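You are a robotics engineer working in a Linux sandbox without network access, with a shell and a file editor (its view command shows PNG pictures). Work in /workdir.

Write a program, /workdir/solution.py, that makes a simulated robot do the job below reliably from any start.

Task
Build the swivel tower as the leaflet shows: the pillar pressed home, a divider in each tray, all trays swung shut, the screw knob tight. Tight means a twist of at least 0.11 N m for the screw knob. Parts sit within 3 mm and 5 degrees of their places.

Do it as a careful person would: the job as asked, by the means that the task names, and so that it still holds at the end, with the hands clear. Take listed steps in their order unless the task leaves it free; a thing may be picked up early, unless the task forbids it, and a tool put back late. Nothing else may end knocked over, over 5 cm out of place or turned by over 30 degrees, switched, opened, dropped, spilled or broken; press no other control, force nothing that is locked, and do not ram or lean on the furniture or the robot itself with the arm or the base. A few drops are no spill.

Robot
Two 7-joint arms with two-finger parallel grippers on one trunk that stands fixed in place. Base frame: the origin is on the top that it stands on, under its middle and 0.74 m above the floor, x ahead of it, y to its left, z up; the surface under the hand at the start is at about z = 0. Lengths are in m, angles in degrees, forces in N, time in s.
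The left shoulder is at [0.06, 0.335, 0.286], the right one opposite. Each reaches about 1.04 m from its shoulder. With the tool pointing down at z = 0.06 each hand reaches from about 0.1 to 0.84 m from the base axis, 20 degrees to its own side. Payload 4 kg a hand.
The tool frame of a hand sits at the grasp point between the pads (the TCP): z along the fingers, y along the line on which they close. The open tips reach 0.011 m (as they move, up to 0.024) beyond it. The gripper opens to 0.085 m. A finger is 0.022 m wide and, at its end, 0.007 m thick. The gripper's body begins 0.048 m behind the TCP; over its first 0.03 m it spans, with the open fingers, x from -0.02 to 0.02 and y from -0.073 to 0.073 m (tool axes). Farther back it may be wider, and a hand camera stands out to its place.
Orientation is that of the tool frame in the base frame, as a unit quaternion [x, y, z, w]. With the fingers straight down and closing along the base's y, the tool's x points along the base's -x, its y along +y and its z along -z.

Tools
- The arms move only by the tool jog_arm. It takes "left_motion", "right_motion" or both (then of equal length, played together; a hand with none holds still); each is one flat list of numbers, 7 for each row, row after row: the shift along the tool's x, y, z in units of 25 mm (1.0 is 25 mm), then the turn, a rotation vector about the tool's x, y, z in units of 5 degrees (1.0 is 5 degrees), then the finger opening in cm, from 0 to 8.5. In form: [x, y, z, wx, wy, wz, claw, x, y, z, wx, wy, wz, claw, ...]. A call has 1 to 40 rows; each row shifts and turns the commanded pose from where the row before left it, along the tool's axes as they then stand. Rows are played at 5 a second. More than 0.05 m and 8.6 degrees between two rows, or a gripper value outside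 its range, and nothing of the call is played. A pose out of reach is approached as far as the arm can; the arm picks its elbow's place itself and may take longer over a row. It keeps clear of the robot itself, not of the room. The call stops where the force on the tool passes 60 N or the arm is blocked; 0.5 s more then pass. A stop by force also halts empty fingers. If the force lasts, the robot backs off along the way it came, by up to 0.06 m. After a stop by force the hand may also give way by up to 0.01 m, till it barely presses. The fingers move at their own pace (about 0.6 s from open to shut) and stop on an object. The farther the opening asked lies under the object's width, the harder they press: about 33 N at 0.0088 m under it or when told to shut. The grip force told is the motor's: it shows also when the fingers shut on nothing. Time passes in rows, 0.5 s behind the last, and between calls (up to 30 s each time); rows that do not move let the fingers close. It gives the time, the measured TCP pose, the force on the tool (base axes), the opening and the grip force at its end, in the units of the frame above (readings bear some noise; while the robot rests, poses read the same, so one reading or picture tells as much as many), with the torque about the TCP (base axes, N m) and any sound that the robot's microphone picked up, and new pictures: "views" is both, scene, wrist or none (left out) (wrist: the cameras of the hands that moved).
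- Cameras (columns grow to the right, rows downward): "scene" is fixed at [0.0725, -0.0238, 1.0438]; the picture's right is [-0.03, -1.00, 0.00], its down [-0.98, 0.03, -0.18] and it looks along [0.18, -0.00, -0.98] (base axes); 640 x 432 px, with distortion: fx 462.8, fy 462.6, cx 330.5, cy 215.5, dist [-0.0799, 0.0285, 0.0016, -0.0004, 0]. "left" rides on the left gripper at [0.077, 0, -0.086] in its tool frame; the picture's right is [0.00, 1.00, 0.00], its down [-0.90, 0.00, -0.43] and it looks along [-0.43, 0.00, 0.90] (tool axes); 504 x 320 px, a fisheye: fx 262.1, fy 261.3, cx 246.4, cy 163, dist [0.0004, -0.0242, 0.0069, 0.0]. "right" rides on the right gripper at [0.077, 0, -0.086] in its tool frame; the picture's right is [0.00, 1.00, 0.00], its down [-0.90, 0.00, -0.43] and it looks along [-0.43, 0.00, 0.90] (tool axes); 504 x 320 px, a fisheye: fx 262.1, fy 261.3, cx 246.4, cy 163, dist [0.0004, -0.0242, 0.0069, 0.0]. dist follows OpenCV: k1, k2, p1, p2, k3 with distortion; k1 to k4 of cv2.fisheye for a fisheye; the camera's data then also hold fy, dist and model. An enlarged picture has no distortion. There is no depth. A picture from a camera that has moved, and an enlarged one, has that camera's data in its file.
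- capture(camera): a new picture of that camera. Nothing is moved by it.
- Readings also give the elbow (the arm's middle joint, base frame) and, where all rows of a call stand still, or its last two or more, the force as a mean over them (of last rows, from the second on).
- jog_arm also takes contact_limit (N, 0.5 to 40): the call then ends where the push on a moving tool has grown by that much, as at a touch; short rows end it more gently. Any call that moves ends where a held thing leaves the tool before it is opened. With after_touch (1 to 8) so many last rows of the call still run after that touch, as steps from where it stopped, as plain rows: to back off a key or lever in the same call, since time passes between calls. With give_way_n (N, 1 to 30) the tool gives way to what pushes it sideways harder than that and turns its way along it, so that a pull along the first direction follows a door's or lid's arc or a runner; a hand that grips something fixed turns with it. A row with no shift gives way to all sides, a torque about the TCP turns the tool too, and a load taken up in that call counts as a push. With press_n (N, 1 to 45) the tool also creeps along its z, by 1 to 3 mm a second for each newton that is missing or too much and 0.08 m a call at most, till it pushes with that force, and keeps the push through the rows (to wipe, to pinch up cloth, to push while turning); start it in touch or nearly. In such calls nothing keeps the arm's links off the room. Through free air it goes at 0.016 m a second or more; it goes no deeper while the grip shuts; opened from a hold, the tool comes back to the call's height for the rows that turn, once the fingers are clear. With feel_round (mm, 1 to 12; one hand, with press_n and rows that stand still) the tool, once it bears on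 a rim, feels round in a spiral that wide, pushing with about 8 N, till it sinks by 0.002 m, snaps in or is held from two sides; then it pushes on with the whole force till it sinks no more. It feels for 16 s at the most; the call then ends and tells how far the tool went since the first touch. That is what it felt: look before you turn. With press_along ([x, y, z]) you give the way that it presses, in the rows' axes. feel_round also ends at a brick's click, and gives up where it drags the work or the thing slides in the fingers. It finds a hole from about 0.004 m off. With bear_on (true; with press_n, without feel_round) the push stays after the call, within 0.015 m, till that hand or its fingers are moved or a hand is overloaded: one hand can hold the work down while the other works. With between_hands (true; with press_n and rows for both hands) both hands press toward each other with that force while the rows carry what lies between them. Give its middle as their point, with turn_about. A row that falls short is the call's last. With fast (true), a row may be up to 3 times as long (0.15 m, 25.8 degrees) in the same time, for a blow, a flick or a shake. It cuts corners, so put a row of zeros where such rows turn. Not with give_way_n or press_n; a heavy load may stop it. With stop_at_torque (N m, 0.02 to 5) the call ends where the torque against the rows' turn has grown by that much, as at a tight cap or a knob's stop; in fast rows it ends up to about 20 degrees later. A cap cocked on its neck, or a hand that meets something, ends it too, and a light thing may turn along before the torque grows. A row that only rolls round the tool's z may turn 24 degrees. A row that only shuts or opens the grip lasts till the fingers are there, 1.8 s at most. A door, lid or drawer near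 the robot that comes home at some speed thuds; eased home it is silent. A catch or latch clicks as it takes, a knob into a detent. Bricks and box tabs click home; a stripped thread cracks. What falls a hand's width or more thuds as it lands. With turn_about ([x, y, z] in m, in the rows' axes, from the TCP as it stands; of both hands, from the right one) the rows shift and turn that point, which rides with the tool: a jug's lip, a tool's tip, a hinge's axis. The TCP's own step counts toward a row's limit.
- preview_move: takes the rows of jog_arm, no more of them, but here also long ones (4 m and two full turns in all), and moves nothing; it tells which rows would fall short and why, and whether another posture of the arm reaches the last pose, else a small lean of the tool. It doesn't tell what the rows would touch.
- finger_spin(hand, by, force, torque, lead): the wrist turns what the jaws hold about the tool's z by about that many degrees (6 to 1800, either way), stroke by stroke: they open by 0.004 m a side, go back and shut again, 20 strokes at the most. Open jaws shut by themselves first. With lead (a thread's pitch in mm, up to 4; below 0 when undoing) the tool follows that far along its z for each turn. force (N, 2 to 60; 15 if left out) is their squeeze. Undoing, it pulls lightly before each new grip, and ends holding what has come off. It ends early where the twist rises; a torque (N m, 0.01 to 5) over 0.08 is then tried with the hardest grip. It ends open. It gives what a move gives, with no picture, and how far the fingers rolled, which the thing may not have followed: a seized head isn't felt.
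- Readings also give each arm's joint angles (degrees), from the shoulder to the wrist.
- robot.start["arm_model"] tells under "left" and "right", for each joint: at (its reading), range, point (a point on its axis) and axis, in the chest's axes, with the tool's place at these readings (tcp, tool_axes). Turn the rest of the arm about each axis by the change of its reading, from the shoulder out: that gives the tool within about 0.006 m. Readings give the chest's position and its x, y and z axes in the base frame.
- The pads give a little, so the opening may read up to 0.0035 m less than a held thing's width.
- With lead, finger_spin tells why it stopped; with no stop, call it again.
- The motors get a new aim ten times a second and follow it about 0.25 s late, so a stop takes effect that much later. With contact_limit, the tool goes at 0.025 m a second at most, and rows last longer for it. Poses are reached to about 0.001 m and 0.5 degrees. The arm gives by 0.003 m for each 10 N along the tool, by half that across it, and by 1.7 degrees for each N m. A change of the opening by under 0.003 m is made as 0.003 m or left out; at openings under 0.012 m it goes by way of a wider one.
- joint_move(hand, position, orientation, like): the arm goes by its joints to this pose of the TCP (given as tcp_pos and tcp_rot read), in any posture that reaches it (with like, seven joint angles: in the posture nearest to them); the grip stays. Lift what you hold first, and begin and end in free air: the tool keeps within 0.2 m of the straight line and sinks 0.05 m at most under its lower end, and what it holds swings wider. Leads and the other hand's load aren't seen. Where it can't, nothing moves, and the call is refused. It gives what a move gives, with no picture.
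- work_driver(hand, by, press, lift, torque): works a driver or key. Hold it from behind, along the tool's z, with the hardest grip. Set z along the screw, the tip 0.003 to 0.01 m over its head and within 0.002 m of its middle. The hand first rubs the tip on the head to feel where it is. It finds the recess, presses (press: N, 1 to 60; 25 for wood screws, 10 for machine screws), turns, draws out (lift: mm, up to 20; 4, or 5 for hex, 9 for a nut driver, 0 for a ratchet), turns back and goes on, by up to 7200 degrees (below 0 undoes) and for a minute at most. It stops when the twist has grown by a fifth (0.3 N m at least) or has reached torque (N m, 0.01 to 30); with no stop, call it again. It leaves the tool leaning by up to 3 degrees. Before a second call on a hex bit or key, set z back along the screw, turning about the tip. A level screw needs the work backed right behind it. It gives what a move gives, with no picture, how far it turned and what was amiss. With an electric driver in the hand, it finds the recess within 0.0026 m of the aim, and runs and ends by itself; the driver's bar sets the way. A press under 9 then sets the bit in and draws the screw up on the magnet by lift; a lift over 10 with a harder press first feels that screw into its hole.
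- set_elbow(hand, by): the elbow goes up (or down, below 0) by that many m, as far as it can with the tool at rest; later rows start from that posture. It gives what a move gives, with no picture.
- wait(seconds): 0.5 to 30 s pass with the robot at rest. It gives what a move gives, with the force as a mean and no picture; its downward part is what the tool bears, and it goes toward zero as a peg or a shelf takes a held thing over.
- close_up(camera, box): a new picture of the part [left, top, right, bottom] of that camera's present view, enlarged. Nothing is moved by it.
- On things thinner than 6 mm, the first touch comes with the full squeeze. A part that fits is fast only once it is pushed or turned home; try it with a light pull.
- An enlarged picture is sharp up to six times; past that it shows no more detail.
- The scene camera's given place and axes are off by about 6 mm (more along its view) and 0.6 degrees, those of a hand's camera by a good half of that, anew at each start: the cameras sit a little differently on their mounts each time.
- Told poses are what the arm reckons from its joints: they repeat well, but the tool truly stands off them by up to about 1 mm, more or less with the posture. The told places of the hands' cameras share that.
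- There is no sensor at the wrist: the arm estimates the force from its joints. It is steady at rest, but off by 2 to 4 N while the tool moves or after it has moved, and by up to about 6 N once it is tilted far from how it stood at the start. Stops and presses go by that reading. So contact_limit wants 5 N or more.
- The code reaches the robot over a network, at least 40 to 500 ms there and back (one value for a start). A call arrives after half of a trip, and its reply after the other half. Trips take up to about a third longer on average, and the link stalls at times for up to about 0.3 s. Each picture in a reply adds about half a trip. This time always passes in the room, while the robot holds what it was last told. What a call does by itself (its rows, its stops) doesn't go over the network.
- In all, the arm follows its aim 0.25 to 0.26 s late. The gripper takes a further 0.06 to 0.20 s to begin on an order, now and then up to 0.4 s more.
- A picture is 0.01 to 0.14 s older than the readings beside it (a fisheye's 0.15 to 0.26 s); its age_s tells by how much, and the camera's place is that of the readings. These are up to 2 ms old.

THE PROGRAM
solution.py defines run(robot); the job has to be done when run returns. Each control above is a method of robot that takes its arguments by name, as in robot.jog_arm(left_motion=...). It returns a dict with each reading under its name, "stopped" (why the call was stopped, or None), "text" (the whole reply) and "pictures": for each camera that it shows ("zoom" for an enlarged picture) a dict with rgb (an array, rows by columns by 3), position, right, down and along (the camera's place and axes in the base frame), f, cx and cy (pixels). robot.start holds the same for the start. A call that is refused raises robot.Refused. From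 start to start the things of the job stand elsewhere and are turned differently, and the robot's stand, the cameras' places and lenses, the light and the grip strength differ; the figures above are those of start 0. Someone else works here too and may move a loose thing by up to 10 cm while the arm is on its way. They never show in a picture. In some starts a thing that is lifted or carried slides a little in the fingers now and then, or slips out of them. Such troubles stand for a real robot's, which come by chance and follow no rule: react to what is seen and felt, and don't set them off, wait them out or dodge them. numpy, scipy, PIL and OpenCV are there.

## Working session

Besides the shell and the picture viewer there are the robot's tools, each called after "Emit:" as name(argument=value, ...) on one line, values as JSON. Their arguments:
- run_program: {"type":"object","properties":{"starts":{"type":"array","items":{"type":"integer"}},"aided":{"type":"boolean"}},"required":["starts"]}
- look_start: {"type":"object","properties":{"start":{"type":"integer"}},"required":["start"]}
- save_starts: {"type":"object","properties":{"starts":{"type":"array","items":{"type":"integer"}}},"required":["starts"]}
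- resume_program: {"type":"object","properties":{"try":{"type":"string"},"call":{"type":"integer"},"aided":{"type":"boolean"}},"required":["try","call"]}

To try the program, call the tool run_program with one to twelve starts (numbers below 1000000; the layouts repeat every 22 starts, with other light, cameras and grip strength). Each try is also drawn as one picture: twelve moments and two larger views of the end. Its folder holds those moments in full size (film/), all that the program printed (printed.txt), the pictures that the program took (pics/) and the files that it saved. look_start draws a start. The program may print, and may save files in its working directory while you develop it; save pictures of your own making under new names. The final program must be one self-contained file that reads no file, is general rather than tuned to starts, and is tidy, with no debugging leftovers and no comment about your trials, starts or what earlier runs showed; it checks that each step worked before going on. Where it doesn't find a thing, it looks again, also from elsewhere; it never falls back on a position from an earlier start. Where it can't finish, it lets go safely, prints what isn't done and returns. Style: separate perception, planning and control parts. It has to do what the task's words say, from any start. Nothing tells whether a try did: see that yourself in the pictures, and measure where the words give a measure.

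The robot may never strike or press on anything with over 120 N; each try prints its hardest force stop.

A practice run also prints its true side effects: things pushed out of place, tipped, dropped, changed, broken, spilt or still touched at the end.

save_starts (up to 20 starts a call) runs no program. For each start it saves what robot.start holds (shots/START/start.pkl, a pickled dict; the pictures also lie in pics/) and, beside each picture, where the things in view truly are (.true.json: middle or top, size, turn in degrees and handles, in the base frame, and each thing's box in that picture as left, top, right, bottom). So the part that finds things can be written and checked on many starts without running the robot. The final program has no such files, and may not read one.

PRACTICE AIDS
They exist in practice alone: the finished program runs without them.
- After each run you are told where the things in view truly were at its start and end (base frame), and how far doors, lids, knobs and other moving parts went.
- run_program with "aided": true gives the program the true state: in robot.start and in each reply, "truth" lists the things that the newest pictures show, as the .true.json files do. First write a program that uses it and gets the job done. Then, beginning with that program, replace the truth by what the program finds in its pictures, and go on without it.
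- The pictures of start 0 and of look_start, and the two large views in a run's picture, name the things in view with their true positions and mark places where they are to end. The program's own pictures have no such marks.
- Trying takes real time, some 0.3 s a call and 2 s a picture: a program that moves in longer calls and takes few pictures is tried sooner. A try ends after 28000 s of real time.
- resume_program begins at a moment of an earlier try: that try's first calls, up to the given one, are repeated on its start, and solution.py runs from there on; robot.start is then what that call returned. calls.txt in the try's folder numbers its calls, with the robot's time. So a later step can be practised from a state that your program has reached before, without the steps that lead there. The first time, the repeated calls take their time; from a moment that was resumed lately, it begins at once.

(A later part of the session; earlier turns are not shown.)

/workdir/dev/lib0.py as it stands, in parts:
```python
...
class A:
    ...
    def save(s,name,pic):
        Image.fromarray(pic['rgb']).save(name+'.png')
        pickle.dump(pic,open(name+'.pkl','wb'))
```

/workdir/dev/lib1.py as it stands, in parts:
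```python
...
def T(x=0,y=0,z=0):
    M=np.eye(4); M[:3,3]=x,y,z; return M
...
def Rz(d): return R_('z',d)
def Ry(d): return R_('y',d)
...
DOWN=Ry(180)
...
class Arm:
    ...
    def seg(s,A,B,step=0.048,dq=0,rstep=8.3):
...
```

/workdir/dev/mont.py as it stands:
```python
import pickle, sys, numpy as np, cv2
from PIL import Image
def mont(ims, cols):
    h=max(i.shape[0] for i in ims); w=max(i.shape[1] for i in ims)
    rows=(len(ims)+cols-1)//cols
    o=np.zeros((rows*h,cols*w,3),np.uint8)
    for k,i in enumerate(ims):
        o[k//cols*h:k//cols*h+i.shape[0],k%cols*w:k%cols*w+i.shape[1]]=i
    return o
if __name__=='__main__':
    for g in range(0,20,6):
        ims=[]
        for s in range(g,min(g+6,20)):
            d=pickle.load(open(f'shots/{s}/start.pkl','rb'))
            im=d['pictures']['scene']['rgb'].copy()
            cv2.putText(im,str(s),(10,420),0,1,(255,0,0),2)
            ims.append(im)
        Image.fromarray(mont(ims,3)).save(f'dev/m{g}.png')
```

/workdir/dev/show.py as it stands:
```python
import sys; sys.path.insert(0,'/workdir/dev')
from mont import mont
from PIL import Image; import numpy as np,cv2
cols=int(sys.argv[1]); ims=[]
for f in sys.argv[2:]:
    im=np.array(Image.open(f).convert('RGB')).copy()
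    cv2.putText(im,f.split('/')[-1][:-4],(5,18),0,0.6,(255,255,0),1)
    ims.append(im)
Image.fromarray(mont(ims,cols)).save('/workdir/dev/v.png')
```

Emit:
run_program(starts=[0], aided=true)

```text
start 0: the program crashed; ended at 299 s after 144 calls; force stops 0; side effects: tower knob is still touched; picture: runs/007_start0/film.png
truly, at the start (base frame, m): tower foot middle [0.259, -0.058, 0.076], turned 17.0 degrees; blue round tray middle [0.276, -0.271, 0.012], turned -22.0 degrees; white divider middle [0.48, -0.233, 0.018], turned 0.0 degrees; green round tray middle [0.207, 0.213, 0.012], turned -80.0 degrees; white divider middle [0.48, -0.259, 0.018], turned 0.0 degrees; yellow round tray middle [0.396, -0.148, 0.012], turned -1.0 degrees; white divider middle [0.48, -0.285, 0.018], turned 0.0 degrees; orange round tray middle [0.266, 0.096, 0.012], turned -78.0 degrees; white divider middle [0.48, -0.311, 0.018], turned 0.0 degrees; red round tray middle [0.449, 0.125, 0.012], turned 102.0 degrees; white divider middle [0.48, -0.337, 0.018], turned 0.0 degrees; tower lid middle [0.419, -0.006, 0.012], turned -77.0 degrees; white pillar middle [0.475, -0.13, 0.068], turned -90.0 degrees; screw knob middle [0.379, -0.297, 0.011], turned 85.0 degrees; leaflet middle [0.639, -0.09, 0.133], turned -90.0 degrees; jute twine reel middle [0.395, 0.215, 0.022], turned -90.0 degrees
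truly, at the end (base frame, m): tower foot middle [0.26, -0.056, 0.076], turned 18.0 degrees; blue round tray middle [0.266, -0.056, 0.027], turned 19.0 degrees; white divider middle [0.267, -0.063, 0.028], turned 19.0 degrees; green round tray middle [0.207, 0.213, 0.012], turned -80.0 degrees; white divider middle [0.267, -0.063, 0.048], turned 18.0 degrees; yellow round tray middle [0.266, -0.056, 0.069], turned 18.0 degrees; white divider middle [0.267, -0.062, 0.071], turned 18.0 degrees; orange round tray middle [0.271, -0.054, 0.093], turned 25.0 degrees; white divider middle [0.274, -0.06, 0.095], turned 25.0 degrees; red round tray middle [0.266, -0.056, 0.117], turned 18.0 degrees; white divider middle [0.338, -0.158, 0.01], turned 14.0 degrees; tower lid middle [0.419, -0.006, 0.012], turned -77.0 degrees; white pillar middle [0.221, -0.078, 0.08], turned -89.0 degrees; screw knob middle [0.33, -0.187, 0.199], turned 84.0 degrees; black thread reel middle [0.225, -0.39, 0.017], turned -90.0 degrees; sloping panel middle [0.355, -0.437, 0.043], turned -90.0 degrees
 2 (row 2: the arm would meet the other arm; short by 0.008 m and 8.0 degrees)
275.7 down: p=[ 0.3559 -0.1537  0.2187] f=[ 14.8 -20.4   0.9] t=[0.88, 0.61, -0.88] gap=0.0328 g=0.0 q7=117.0 right hand out of reach, approached as far as the arm can: row 1 (row 1: the arm would meet the other arm; short by 0.005 m and 3.0 degrees)
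276.9 grip: p=[ 0.3547 -0.1471  0.2218] f=[ 9.6 -7.   3.1] t=[0.56, 0.22, -0.68] gap=0.0 g=26.6 q7=116.7
278.0 over: p=[ 0.3547 -0.1471  0.2217] f=[ 9.6 -6.9  3. ] t=[0.53, 0.23, -0.67] gap=0.0 g=26.6 q7=116.7 right hand out of reach, approached as far as the arm can: row 2 (row 2: the arm would meet the other arm; short by 0.02 m and 7.0 degrees)
284.2 lower: p=[ 0.3547 -0.1471  0.2217] f=[ 9.7 -7.   3. ] t=[0.55, 0.22, -0.71] gap=0.0 g=26.5 q7=116.7
z 0.189
285.9 open: p=[ 0.356  -0.1528  0.2194] f=[ 13.5 -17.3   0.8] t=[0.77, 0.41, -0.61] gap=0.0328 g=0.0 q7=117.1
286.8 : p=[ 0.3559 -0.1527  0.2194] f=[ 13.5 -17.4   0.9] t=[0.79, 0.4, -0.63] gap=0.0328 g=0.0 q7=117.1 right hand out of reach, approached as far as the arm can: row 1 (row 1: the arm would meet the other arm; short by 0.013 m and 0.0 degrees)
295.1 down: p=[ 0.3793 -0.2958  0.0312] f=[-0.8 -0.8  1.6] t=[0.14, -0.13, -0.15] gap=0.0448 g=0.0 q7=29.1
297.1 grip: p=[ 0.3797 -0.2959  0.0312] f=[-0.7 -0.9  1.3] t=[0.17, -0.07, -0.14] gap=0.0277 g=32.4 q7=29.0
299.2 over: p=[ 0.3303 -0.1871  0.2193] f=[  5.5 -11.9   0.1] t=[1.39, 0.73, -0.7] gap=0.0277 g=33.2 q7=41.7 right hand out of reach, approached as far as the arm can: row 7 (row 7: the arm would meet the other arm; short by 0.01 m and 0.0 degrees)
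Traceback (most recent call last):
  File "solution.py", line 130, in run
    a.travel(T(0,0,0.165)@K@g,0.22,'over'); a.shot('k_over',K[:3,3]+[0,0,0.16],0.07)
                                            ~~~~~~^^^^^^^^^^^^^^^^^^^^^^^^^^^^^^^^^^
  File "solution.py", line 71, in shot
    z=s.r.close_up(camera=s.h,box=[int(b) for b in box]); p=z['pictures']['zoom']; p['tool']=s.pose.copy(); p['truth']=z.get('truth'); p['gap']=s.gap
Refused: -31 is not a number from 0 to 320
```

```bash
cd /workdir; d=runs/007_start0; sed 's/(\(left\|right\) hand): the force on the tool changed.*//; s/t=\[[^]]*\]//' $d/printed.txt | grep -v -e ' down:' -e ' open:' -e ' shut:'| cut -c1-250; python3 dev/show.py 4 $d/{p_lift,p_over,p_press,t1_over,t3_off,d4_off,l_over,l_off,k_pre,k_over,k_low,k_spin2}.png
```

```text
8.5 grip: p=[ 0.4749 -0.1295  0.1181] f=[-2.  -2.6  2.1]  gap=0.016 g=32.4 q7=94.5
10.3 lift: p=[ 0.475  -0.1295  0.1483] f=[-0.2 -2.1  0.2]  gap=0.016 g=33.0 q7=96.0
14.4 over: p=[ 0.2205 -0.0789  0.1544] f=[-0.7 -2.   1.6]  gap=0.016 g=32.8 q7=64.5
17.6 touch: p=[ 0.2202 -0.078   0.1304] f=[-2.9 -1.4  2.8]  gap=0.016 g=33.0 q7=60.5 stopped in row 10 
20.7 press10: p=[ 0.2204 -0.0781  0.1302] f=[-3.9 -1.8  9.9]  gap=0.016 g=33.0 q7=60.6
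23.4 press20: p=[ 0.2202 -0.0778  0.1293] f=[-6.1 -6.6 21. ]  gap=0.016 g=33.1 q7=60.3 heard: snap
26.1 press30: p=[ 0.2201 -0.0777  0.1292] f=[-4.9 -7.4 31.5]  gap=0.016 g=32.8 q7=60.1
29.4 up: p=[ 0.2201 -0.0787  0.1992] f=[-1.2  0.   2.7]  gap=0.0403 g=0.1 q7=71.2
38.6 grip: p=[ 0.2899 -0.3138  0.0324] f=[-3.2 -2.1  1.8]  gap=0.0045 g=29.5 q7=-64.3
41.9 over: p=[ 0.3078 -0.0783  0.2138] f=[-3.5 -0.7  0. ]  gap=0.0045 g=29.3 q7=-18.1
50.0 lower: p=[ 0.3084 -0.0785  0.0473] f=[-2.  -0.9  2.7]  gap=0.0045 g=29.3 q7=-36.9 stopped in row 34 
z 0.013600000000000001 0.015
63.1 grip: p=[ 0.4974 -0.2323  0.0428] f=[-1.9 -2.5  1.6]  gap=0.0031 g=28.1 q7=120.8
66.6 over: p=[ 0.2833 -0.0585  0.0805] f=[-2.4 -1.7  3.7]  gap=0.0031 g=28.3 q7=99.9
70.1 insert: p=[ 0.2835 -0.0596  0.0644] f=[-1.5 -2.   1.6]  gap=0.0031 g=28.4 q7=99.3 stopped in row 12 
z 0.014735577283676055
81.5 : p=[0.1729 0.183  0.2089] f=[ 0.9 -1.   0.2]  gap=0.0196 g=0.1 q7=39.5 left hand out of reach, approached as far as the arm can: row 9 (row 9: joint 4 at its end (1 is at the shoulder); short by 0.035 m and 0.0 degrees)
84.1 grip: p=[0.1729 0.1822 0.2083] f=[ 0.8 -0.8  0.1]  gap=0.0 g=26.8 q7=39.4
88.4 over: p=[ 0.2669 -0.0047  0.2304] f=[ 0.  -0.8 -0.7]  gap=0.0 g=26.6 q7=-61.4 left hand out of reach, approached as far as the arm can: row 11 (row 11: the arm would meet the robot's body; short by 0.022 m and 7.0 degrees)
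97.1 lower: p=[ 0.3027 -0.0858  0.068 ] f=[ 1.2 -0.3 -0.9]  gap=0.0 g=26.5 q7=-97.5
z 0.03545996056380486 0.039
115.6 grip: p=[ 0.4975 -0.2588  0.0425] f=[-1.  -3.4  0.7]  gap=0.0031 g=28.5 q7=125.2
119.3 over: p=[ 0.2839 -0.0589  0.1028] f=[-2.5 -1.9  1.5]  gap=0.0031 g=28.4 q7=100.5
123.4 insert: p=[ 0.2841 -0.059   0.0737] f=[-2.5 -0.7  1.7]  gap=0.0031 g=28.2 q7=99.2
z 3.557728367605678e-05
136.5 grip: p=[ 0.4237 -0.1825  0.0341] f=[-2.7 -1.9  1.9]  gap=0.0045 g=30.0 q7=-14.8
139.2 over: p=[ 0.3072 -0.0785  0.2145] f=[-1.  -2.3  1. ]  gap=0.0045 g=29.7 q7=-0.6
145.3 lower: p=[ 0.3082 -0.0783  0.0919] f=[-1.  -2.6  0.2]  gap=0.0045 g=29.3 q7=-15.0
z 0.058199999999999995 0.063
158.7 grip: p=[ 0.4979 -0.2844  0.043 ] f=[-1.9 -1.9  0.3]  gap=0.0031 g=28.1 q7=129.4
162.1 over: p=[ 0.2832 -0.0596  0.1275] f=[-2.1 -0.8  1.8]  gap=0.0031 g=28.0 q7=103.4
166.2 insert: p=[ 0.2835 -0.0597  0.0975] f=[ 0.  -2.4  2.6]  gap=0.0031 g=28.6 q7=102.5
z -0.000164422716323942
181.6 grip: p=[0.2371 0.0618 0.0337] f=[-0.4  0.5 -0.1]  gap=0.0045 g=29.0 q7=31.7
186.1 over: p=[ 0.3067 -0.0783  0.2135] f=[-0.1 -0.4  0.6]  gap=0.0045 g=29.2 q7=-83.5
190.1 lower: p=[ 0.3081 -0.0789  0.1569] f=[ 1.2 -1.   4.2]  gap=0.0059 g=31.0 q7=-80.5 stopped in row 14 
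z 0.1232 0.08700000000000001
208.5 grip: p=[ 0.4968 -0.3108  0.0411] f=[-1.6 -1.   0.3]  gap=0.0031 g=28.1 q7=132.0
211.8 over: p=[ 0.2833 -0.0585  0.1624] f=[ 1.6 -8.3 33.1]  gap=0.0036 g=29.0 q7=106.3
213.0 insert: p=[ 0.2831 -0.0585  0.1624] f=[-0.8 -2.9  6. ]  gap=0.0031 g=27.7 q7=106.1 stopped in row 1 
z 0.040735577283676036
229.6 grip: p=[0.4765 0.1602 0.0325] f=[ 1.1 -0.1  0.8]  gap=0.0045 g=30.2 q7=128.4
233.6 over: p=[ 0.3084 -0.0784  0.2132] f=[0.  0.1 0.6]  gap=0.0045 g=29.3 q7=175.4
237.7 lower: p=[ 0.3084 -0.0775  0.1404] f=[-0.6  2.   0.6]  gap=0.0045 g=29.5 q7=175.2
z 0.10669999999999999 0.111
241.5 : p=[ 0.3007 -0.0807  0.1413] f=[ 1.6  1.  -0.4]  gap=0.014 g=0.0 q7=175.4 left hand out of reach, approached as far as the arm can: row 1 (row 1: joint 6, 7 at its end (1 is at the shoulder); short by 0.015 m and 0.0 degrees)
243.0 : p=[ 0.2978 -0.0795  0.1909] f=[-0.7 -0.8 -1.9]  gap=0.014 g=0.1 q7=175.3 left hand out of reach, approached as far as the arm can: row 2 (row 2: joint 6, 7 at its end (1 is at the shoulder); short by 0.03 m and 0.0 degrees)
250.7 grip: p=[ 0.4975 -0.3373  0.043 ] f=[-2.6 -1.8  2.9]  gap=0.0031 g=28.4 q7=134.6
253.4 over: p=[ 0.3542 -0.1511  0.2196] f=[ 10.7 -15.9   4.8]  gap=0.0031 g=27.8 q7=117.0 right hand out of reach, approached as far as the arm can: row 10 (row 10: the arm would meet the other arm; short by 0.022 m and 1.0 degrees)
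269.0 insert: p=[ 0.354  -0.1506  0.2199] f=[ 11.1 -16.8   5. ]  gap=0.0031 g=28.1 q7=116.9
z 0.07423557728367607
271.5 : p=[ 0.3543 -0.1508  0.2199] f=[ 13.6 -16.8   3. ]  gap=0.0101 g=0.1 q7=117.3 right hand out of reach, approached as far as the arm can: row 1 (row 1: the arm would meet the other arm; short by 0.012 m and 0.0 degrees)
273.4 : p=[ 0.3559 -0.1538  0.2187] f=[ 14.8 -20.4   0.8]  gap=0.0328 g=0.1 q7=117.0 right hand out of reach, approached as far as the arm can: row 2 (row 2: the arm would meet the other arm; short by 0.008 m and 8.0 degrees)
276.9 grip: p=[ 0.3547 -0.1471  0.2218] f=[ 9.6 -7.   3.1]  gap=0.0 g=26.6 q7=116.7
278.0 over: p=[ 0.3547 -0.1471  0.2217] f=[ 9.6 -6.9  3. ]  gap=0.0 g=26.6 q7=116.7 right hand out of reach, approached as far as the arm can: row 2 (row 2: the arm would meet the other arm; short by 0.02 m and 7.0 degrees)
284.2 lower: p=[ 0.3547 -0.1471  0.2217] f=[ 9.7 -7.   3. ]  gap=0.0 g=26.5 q7=116.7
z 0.189
286.8 : p=[ 0.3559 -0.1527  0.2194] f=[ 13.5 -17.4   0.9]  gap=0.0328 g=0.0 q7=117.1 right hand out of reach, approached as far as the arm can: row 1 (row 1: the arm would meet the other arm; short by 0.013 m and 0.0 degrees)
297.1 grip: p=[ 0.3797 -0.2959  0.0312] f=[-0.7 -0.9  1.3]  gap=0.0277 g=32.4 q7=29.0
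299.2 over: p=[ 0.3303 -0.1871  0.2193] f=[  5.5 -11.9   0.1]  gap=0.0277 g=33.2 q7=41.7 right hand out of reach, approached as far as the arm can: row 7 (row 7: the arm would meet the other arm; short by 0.01 m and 0.0 degrees)
Traceback (most recent call last):
  File "solution.py", line 130, in run
    a.travel(T(0,0,0.165)@K@g,0.22,'over'); a.shot('k_over',K[:3,3]+[0,0,0.16],0.07)
                                            ~~~~~~^^^^^^^^^^^^^^^^^^^^^^^^^^^^^^^^^^
  File "solution.py", line 71, in shot
    z=s.r.close_up(camera=s.h,box=[int(b) for b in box]); p=z['pictures']['zoom']; p['tool']=s.pose.copy(); p['truth']=z.get('truth'); p['gap']=s.gap
Refused: -31 is not a number from 0 to 320Traceback (most recent call last):
  File "/workdir/dev/show.py", line 6, in <module>
    im=np.array(Image.open(f).convert('RGB')).copy()
                ~~~~~~~~~~^^^
    fp = builtins.open(filename, "rb")
FileNotFoundError: [Errno 2] No such file or directory: 'runs/007_start0/k_over.png'
```

View /workdir/dev/v.png

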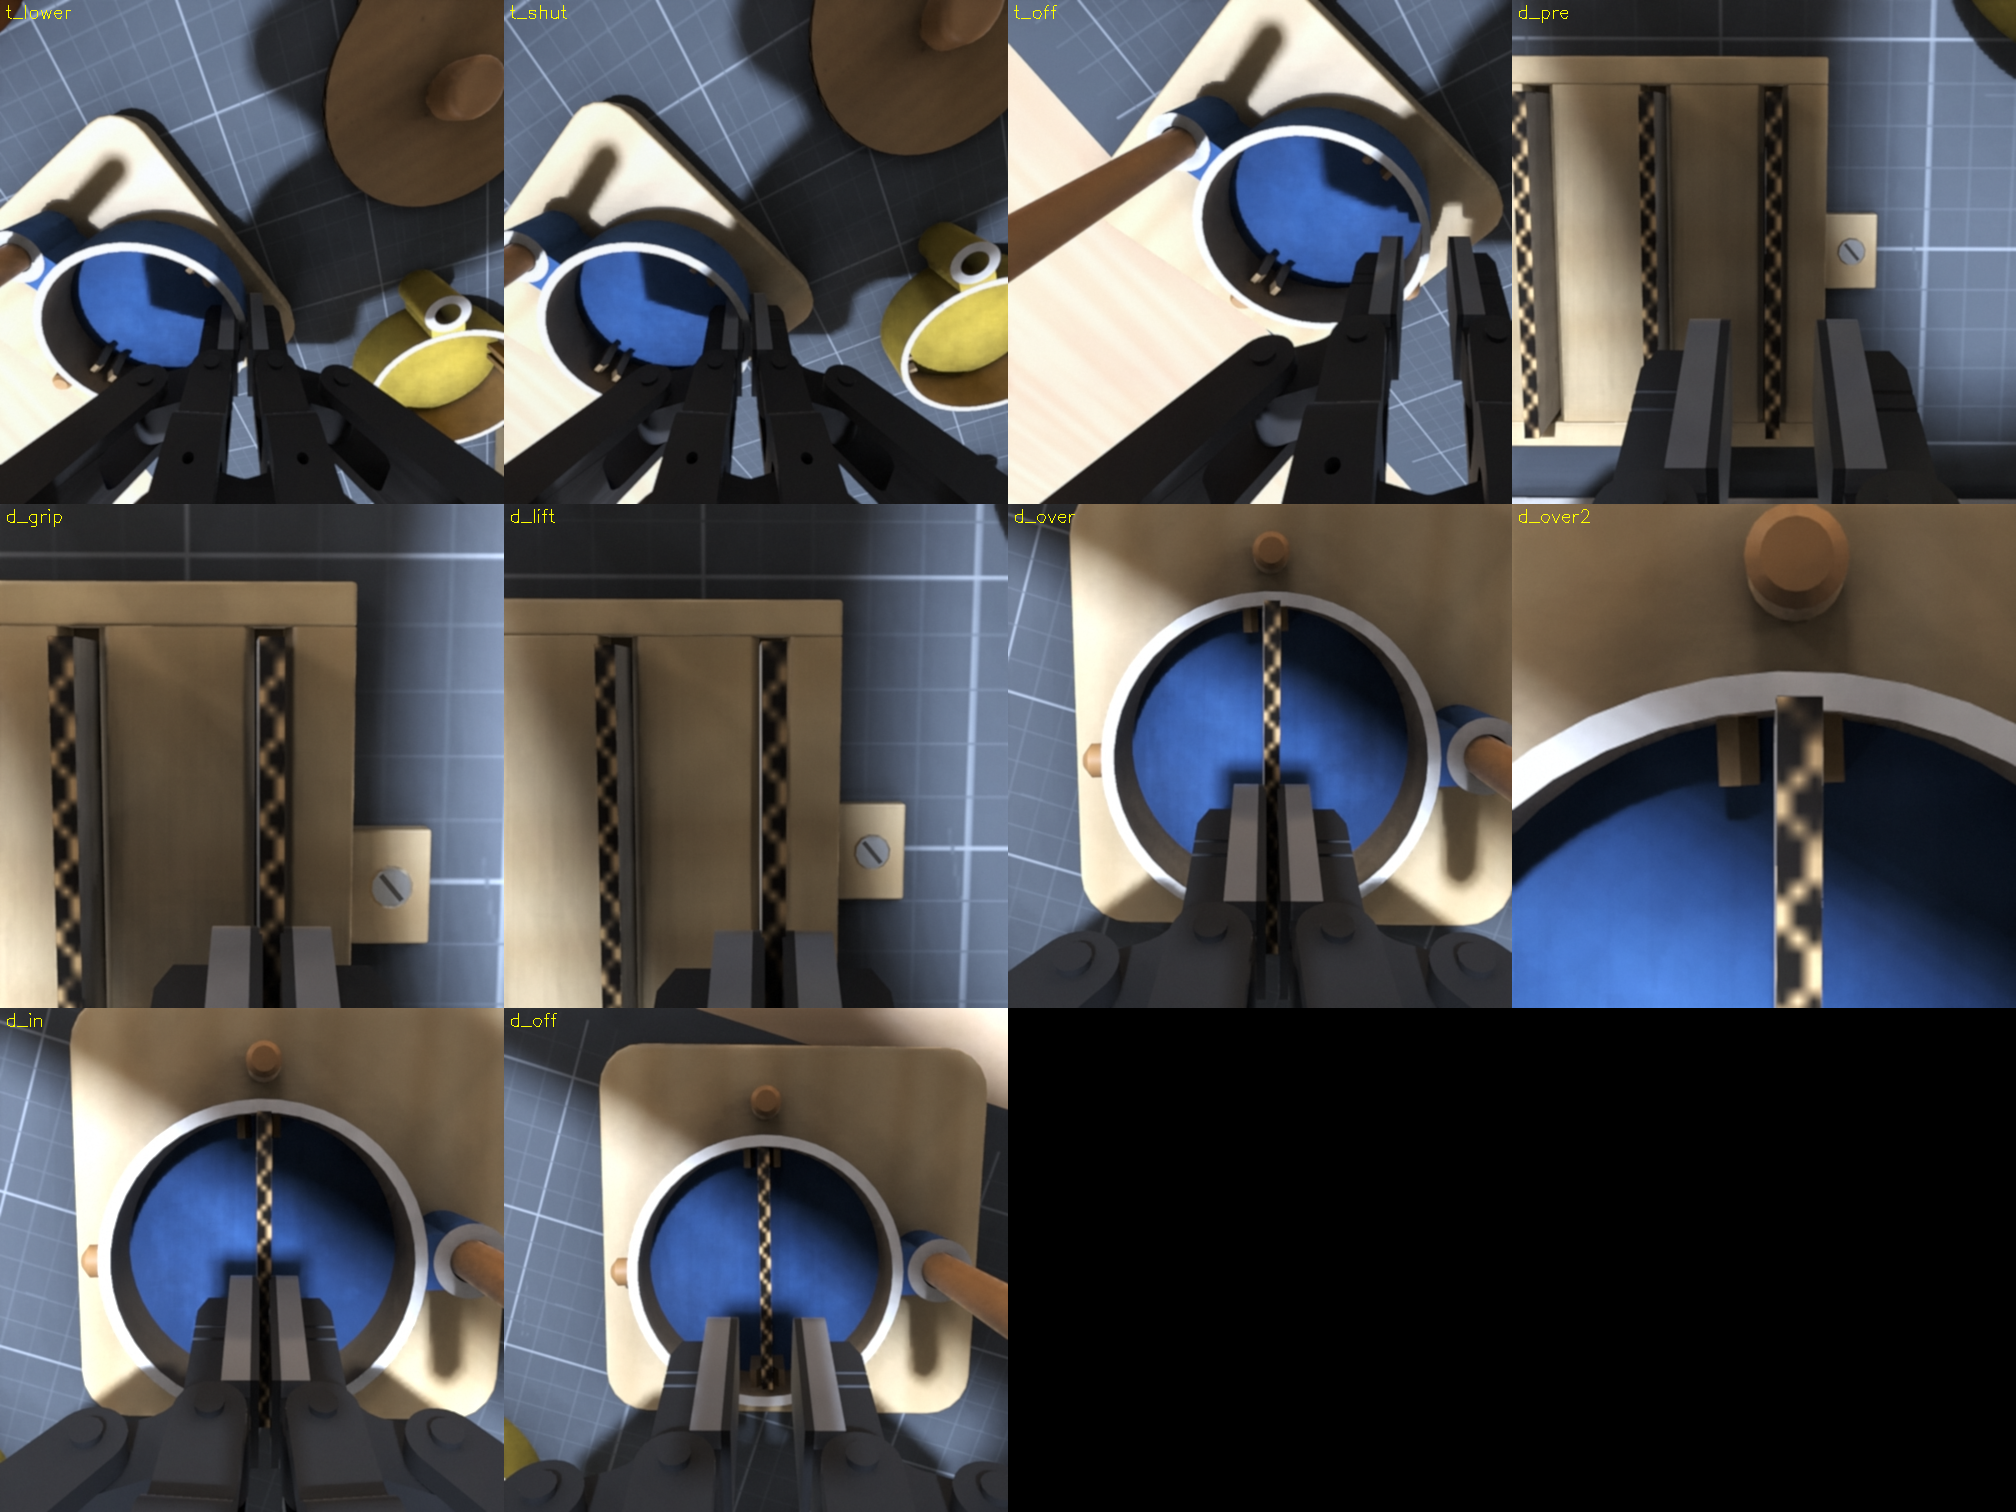

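```bash
cd /workdir
cat > dev/kin.py <<'E'
import numpy as np,pickle
from scipy.spatial.transform import Rotation as Rot
class Chain:
    def __init__(s,m,chest=(0,0,0.2858)):
        s.q0=np.radians(m['at']); s.P=np.array(m['point'])+chest; s.A=np.array(m['axis']); s.A/=np.linalg.norm(s.A,axis=1)[:,None]
        s.M=np.eye(4); s.M[:3,:3]=Rot.from_matrix(np.array(m['tool_axes']).T).as_matrix(); s.M[:3,3]=np.array(m['tcp'])+chest; s.lim=np.radians(m['range'])
    def fk(s,q):
        G=np.eye(4); P=[];A=[]
        for i in range(7):
            P.append(G[:3,:3]@s.P[i]+G[:3,3]); A.append(G[:3,:3]@s.A[i])
            E=np.eye(4); E[:3,:3]=Rot.from_rotvec(s.A[i]*(q[i]-s.q0[i])).as_matrix(); E[:3,3]=s.P[i]-E[:3,:3]@s.P[i]; G=G@E
        G=G@s.M; P=np.array(P);A=np.array(A)
        return G,np.vstack([np.cross(A,G[:3,3]-P).T,A.T]),P
    def step(s,q,B,W=np.ones(7)):
        for i in range(5):
            G,J,_=s.fk(q); e=np.r_[B[:3,3]-G[:3,3],Rot.from_matrix(B[:3,:3]@G[:3,:3].T).as_rotvec()]
            Jw=J*W
            q=q+W*(Jw.T@np.linalg.solve(Jw@Jw.T+1e-6*np.eye(6),e))
        return q
def swivel(S,E,W):
    n=(W-S)/np.linalg.norm(W-S); up=np.array([0,0,1.])-n[2]*n; up/=np.linalg.norm(up); left=np.cross(up,n)
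    return np.degrees(np.arctan2((E-S)@left,(E-S)@up))
E
python3 - <<'E'
import sys; sys.path.insert(0,'/workdir/dev')
from kin import *; from lib1 import *
d=pickle.load(open('/workdir/shots/0/start.pkl','rb'))
def sim(h,q,goals,W=np.ones(7)):
    c=Chain(d['arm_model'][h]); q=np.radians(q)
    for B in goals:
        for P in Arm.seg(None,c.fk(q)[0],B,step=0.01,rstep=2)[0]: q=c.step(q,P,W)
        G,J,P=c.fk(q); print(h,np.degrees(q).round(1),round(swivel(P[1],P[3],P[5]),1))
def sw(h,q):
    c=Chain(d['arm_model'][h]); G,J,P=c.fk(np.radians(q)); print('  real',q,round(swivel(P[1],P[3],P[5]),1),G[:3,3])
L=d['left_joint angles']; R=d['right_joint angles']; sw('left',L); sw('right',R)
sim('left',L,[T(0.33,0.2,0.3)@Rz(y)@DOWN for y in (0,90,-89,90)])
for q in ([-0.4,0.7,-25.9,107.4,0.3,71.9,154.3],[1.7,0.7,-24.3,107.4,0.7,71.8,63.8],[4.7,0.9,-20.7,107.2,0.1,72.2,-115.1]): sw('left',q)
sim('right',R,[T(0.4773,-0.0889,0.2905)@Ry(-28)@DOWN]); sw('right',[11.2,14.3,-37.3,103.5,37.8,50.7,113.0])
sim('right',R,[T(0.2744,-0.257,0.1304)@Ry(-8.5)@DOWN,T(0.3,-0.27,0.25)@DOWN]); sw('right',[-18.9,5.5,-43.8,145.0,17.8,24.2,139.5]); sw('right',[-35.9,-5.0,-44.9,121.0,-4.1,62.3,173.2])
sim('right',R,[T(0.35,-0.2,0.25)@Rz(-30)@DOWN,T(0.4,-0.25,0.2)@Rz(-70)@Ry(-10)@DOWN,T(0.37,-0.22,0.06)@Rz(-90)@DOWN,T(0.37,-0.22,0.024)@Rz(-90)@DOWN]); sw('right',[7.8,35.6,-15.6,128.2,28.0,19.3,42.8])
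E
```

```text
  real [4.2, 14.4, -25.9, 83.4, 6.3, 83.6, 149.8] 8.7 [0.4294 0.1661 0.3504]
  real [-11.7, 17.6, -46.2, 89.8, 12.8, 78.1, 144.2] -16.6 [ 0.4244 -0.1761  0.3154]
left [ -0.2   0.9 -25.8 107.2   0.4  72.  154.2] 0.4
left [  0.9   0.9 -24.8 107.2   0.4  72.   64.3] 0.4
left [ -1.3   0.9 -27.  107.2   0.4  72.  243.2] 0.5
left [  0.9   0.9 -24.8 107.2   0.4  72.   64.3] 0.4
  real [-0.4, 0.7, -25.9, 107.4, 0.3, 71.9, 154.3] 0.3 [0.3293 0.2006 0.2999]
  real [1.7, 0.7, -24.3, 107.4, 0.7, 71.8, 63.8] 0.3 [0.3299 0.1998 0.2998]
  real [4.7, 0.9, -20.7, 107.2, 0.1, 72.2, -115.1] 0.4 [0.33   0.2001 0.2998]
right [  8.2  15.1 -41.3 103.5  39.5  51.5 111.6] -12.5
  real [11.2, 14.3, -37.3, 103.5, 37.8, 50.7, 113.0] -10.9 [ 0.4771 -0.0886  0.2908]
right [-18.7   5.7 -44.1 144.9  18.6  24.3 138.6] -5.0
right [-30.7  -4.4 -40.7 120.9  -3.2  62.5 171.6] 4.7
  real [-18.9, 5.5, -43.8, 145.0, 17.8, 24.2, 139.5] -4.8 [ 0.2744 -0.2575  0.1307]
  real [-35.9, -5.0, -44.9, 121.0, -4.1, 62.3, 173.2] 5.8 [ 0.2999 -0.27    0.2501]
right [-13.3   8.3 -41.8 111.2   6.2  62.8 119. ] -7.2
right [ -2.4  15.9 -30.  113.2  21.6  56.1  70.7] -9.5
right [  3.6  30.4 -20.9 126.8  23.9  26.4  46.5] -11.5
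right [  7.9  35.5 -15.4 128.3  27.9  19.3  42.9] -9.9
  real [7.8, 35.6, -15.6, 128.2, 28.0, 19.3, 42.8] -10.0 [ 0.3703 -0.2193  0.0239]
```

```bash
cd /workdir; d=runs/007_start0; ls $d/*.png | xargs -n1 basename | tr '\n' ' '; python3 dev/show.py 3 $d/{p_lift,p_over,p_press,t3_off,d2_off,k_pre}.png
```

```text
d0_off.png d0_over.png d1_off.png d1_over.png d2_off.png d2_over.png d3_off.png d3_over.png d4_off.png d4_over.png film.png k_pre.png l_low.png l_off.png l_over.png l_pre.png p_grip.png p_lift.png p_over.png p_pre.png p_press.png p_touch.png t0_off.png t0_over.png t0_pre.png t1_off.png t1_over.png t1_pre.png t2_off.png t2_over.png t2_pre.png t3_off.png t3_over.png t3_pre.png t4_off.png t4_over.png t4_pre.png 
```

View /workdir/dev/v.png

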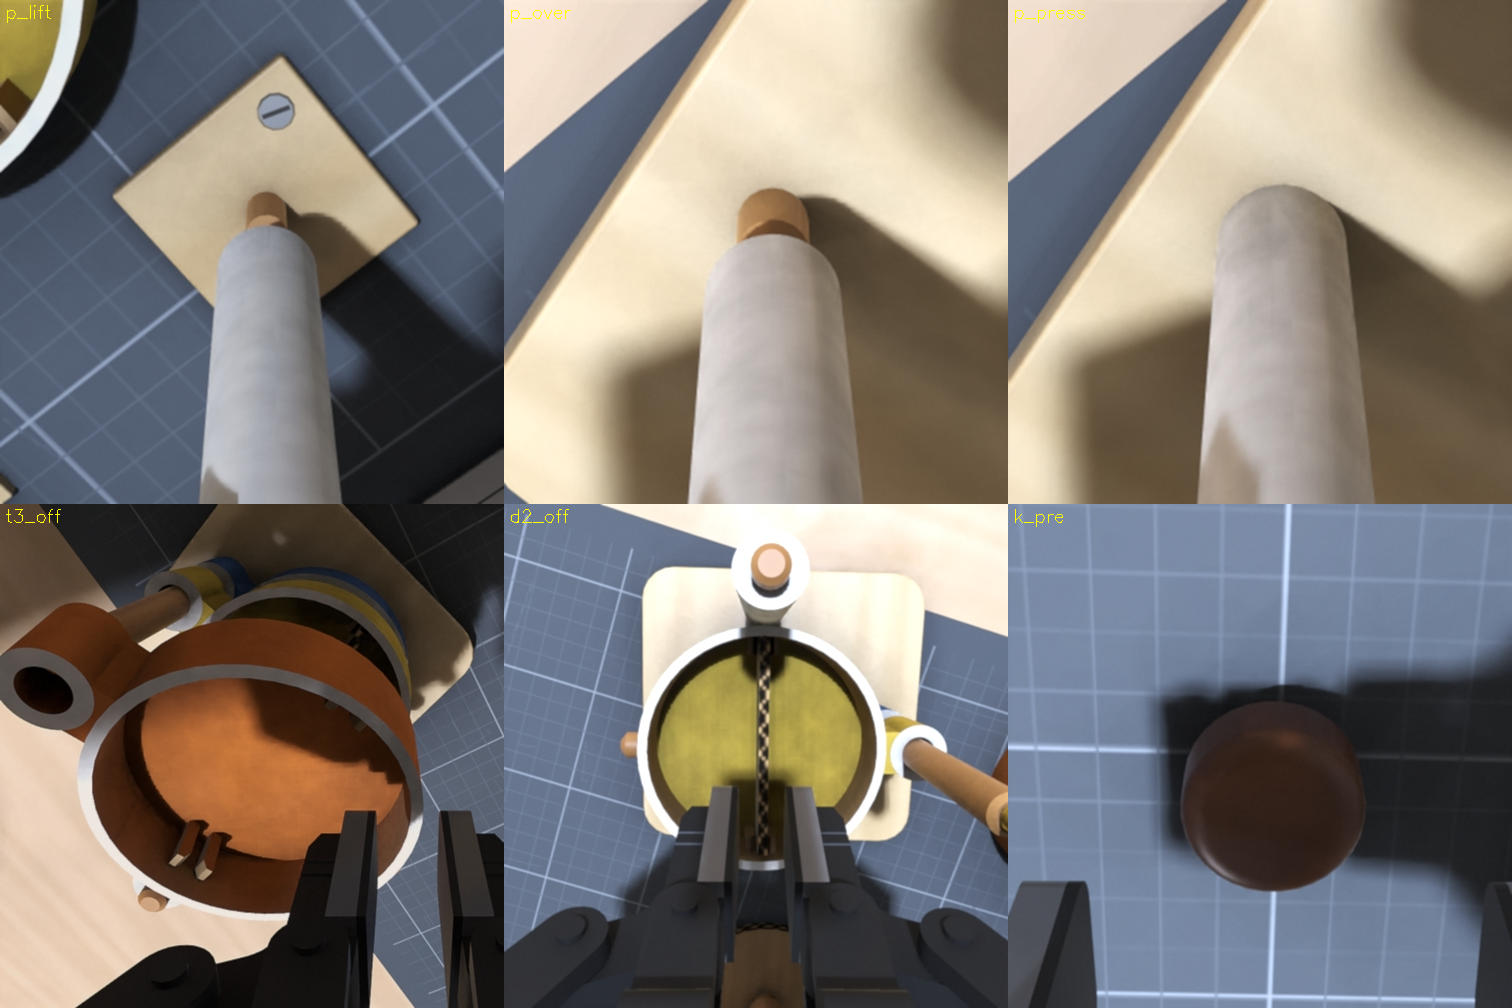

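```bash
cd /workdir
python3 - <<'E'
import sys,json,glob; sys.path.insert(0,'/workdir/dev')
from mont import mont
import pickle,numpy as np,cv2
from PIL import Image
seen={}
for s in range(20):
    T=sum([json.load(open(f))['things'] for f in glob.glob(f'shots/{s}/pics/*.true.json')],[])
    P=[t for t in T if t['name']=='white pillar'][0]['centre']
    for t in T:
        if not any(k in t['name'] for k in ('tray','tower','white','knob')):
            seen.setdefault((t['name'],tuple(t['size'])),set()).add((round(t['centre'][0]-P[0],3),round(t['centre'][1]-P[1],3),t['yaw']))
for k,v in seen.items(): print(k,sorted(v))
def proj(p,X):
    d=X-p['position']; x=d@p['right']/(d@p['along']); y=d@p['down']/(d@p['along']); r=x*x+y*y; k=p['dist']; g=1+k[0]*r+k[1]*r*r
    return np.stack([p['cx']+p['f']*x*g,p['cy']+p['fy']*y*g],-1)
ims=[]
for s in (1,15,9,12):
    p=pickle.load(open(f'shots/{s}/start.pkl','rb'))['pictures']['scene']; im=cv2.resize(p['rgb'],None,fx=1.3,fy=1.3)
    def line(a,b,c):
        u=proj(p,np.linspace(a,b,20))*1.3; cv2.polylines(im,[u.astype(np.int32)],False,c,1)
    line([0,0,0],[0,0,0.55],(255,0,0))
    for z in (0,0.1,0.2,0.3,0.4): line([-0.05,0,z],[0.05,0,z],(0,255,0)); line([0,-0.05,z],[0,0.05,z],(255,255,0))
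    if s in(9,15):
        o=-0.2 if s==9 else 0.3
        for y in (0.6,0.7,0.8): line([0,y+o,0],[0.8,y+o,0],(255,0,255))
        for x in (0.7,0.8): line([x,-0.6+o,0],[x,0.7+o,0],(255,0,255))
    ims.append(im)
Image.fromarray(mont(ims,2)).save('dev/v.png')
E
```

```text
('leaflet', (0.42, 0.193, 0.265)) [(0.16, 0.025, -89.0), (0.161, 0.04, -88.0), (0.164, 0.04, -90.0), (0.165, 0.052, -91.0), (0.167, 0.046, -90.0), (0.17, 0.058, -90.0)]
('jute twine reel', (0.038, 0.038, 0.044)) [(-0.08, 0.345, -90.0)]
('sloping panel', (0.004, 0.136, 0.073)) [(-0.12, -0.409, -90.0), (-0.12, -0.375, -90.0), (-0.12, -0.341, -90.0), (-0.12, -0.307, -90.0)]
('yellow pot lid', (0.044, 0.044, 0.026)) [(0.015, -0.318, -90.0)]
('big cardboard bundle', (0.32, 0.46, 0.036)) [(-0.01, 0.6, -90.0)]
```

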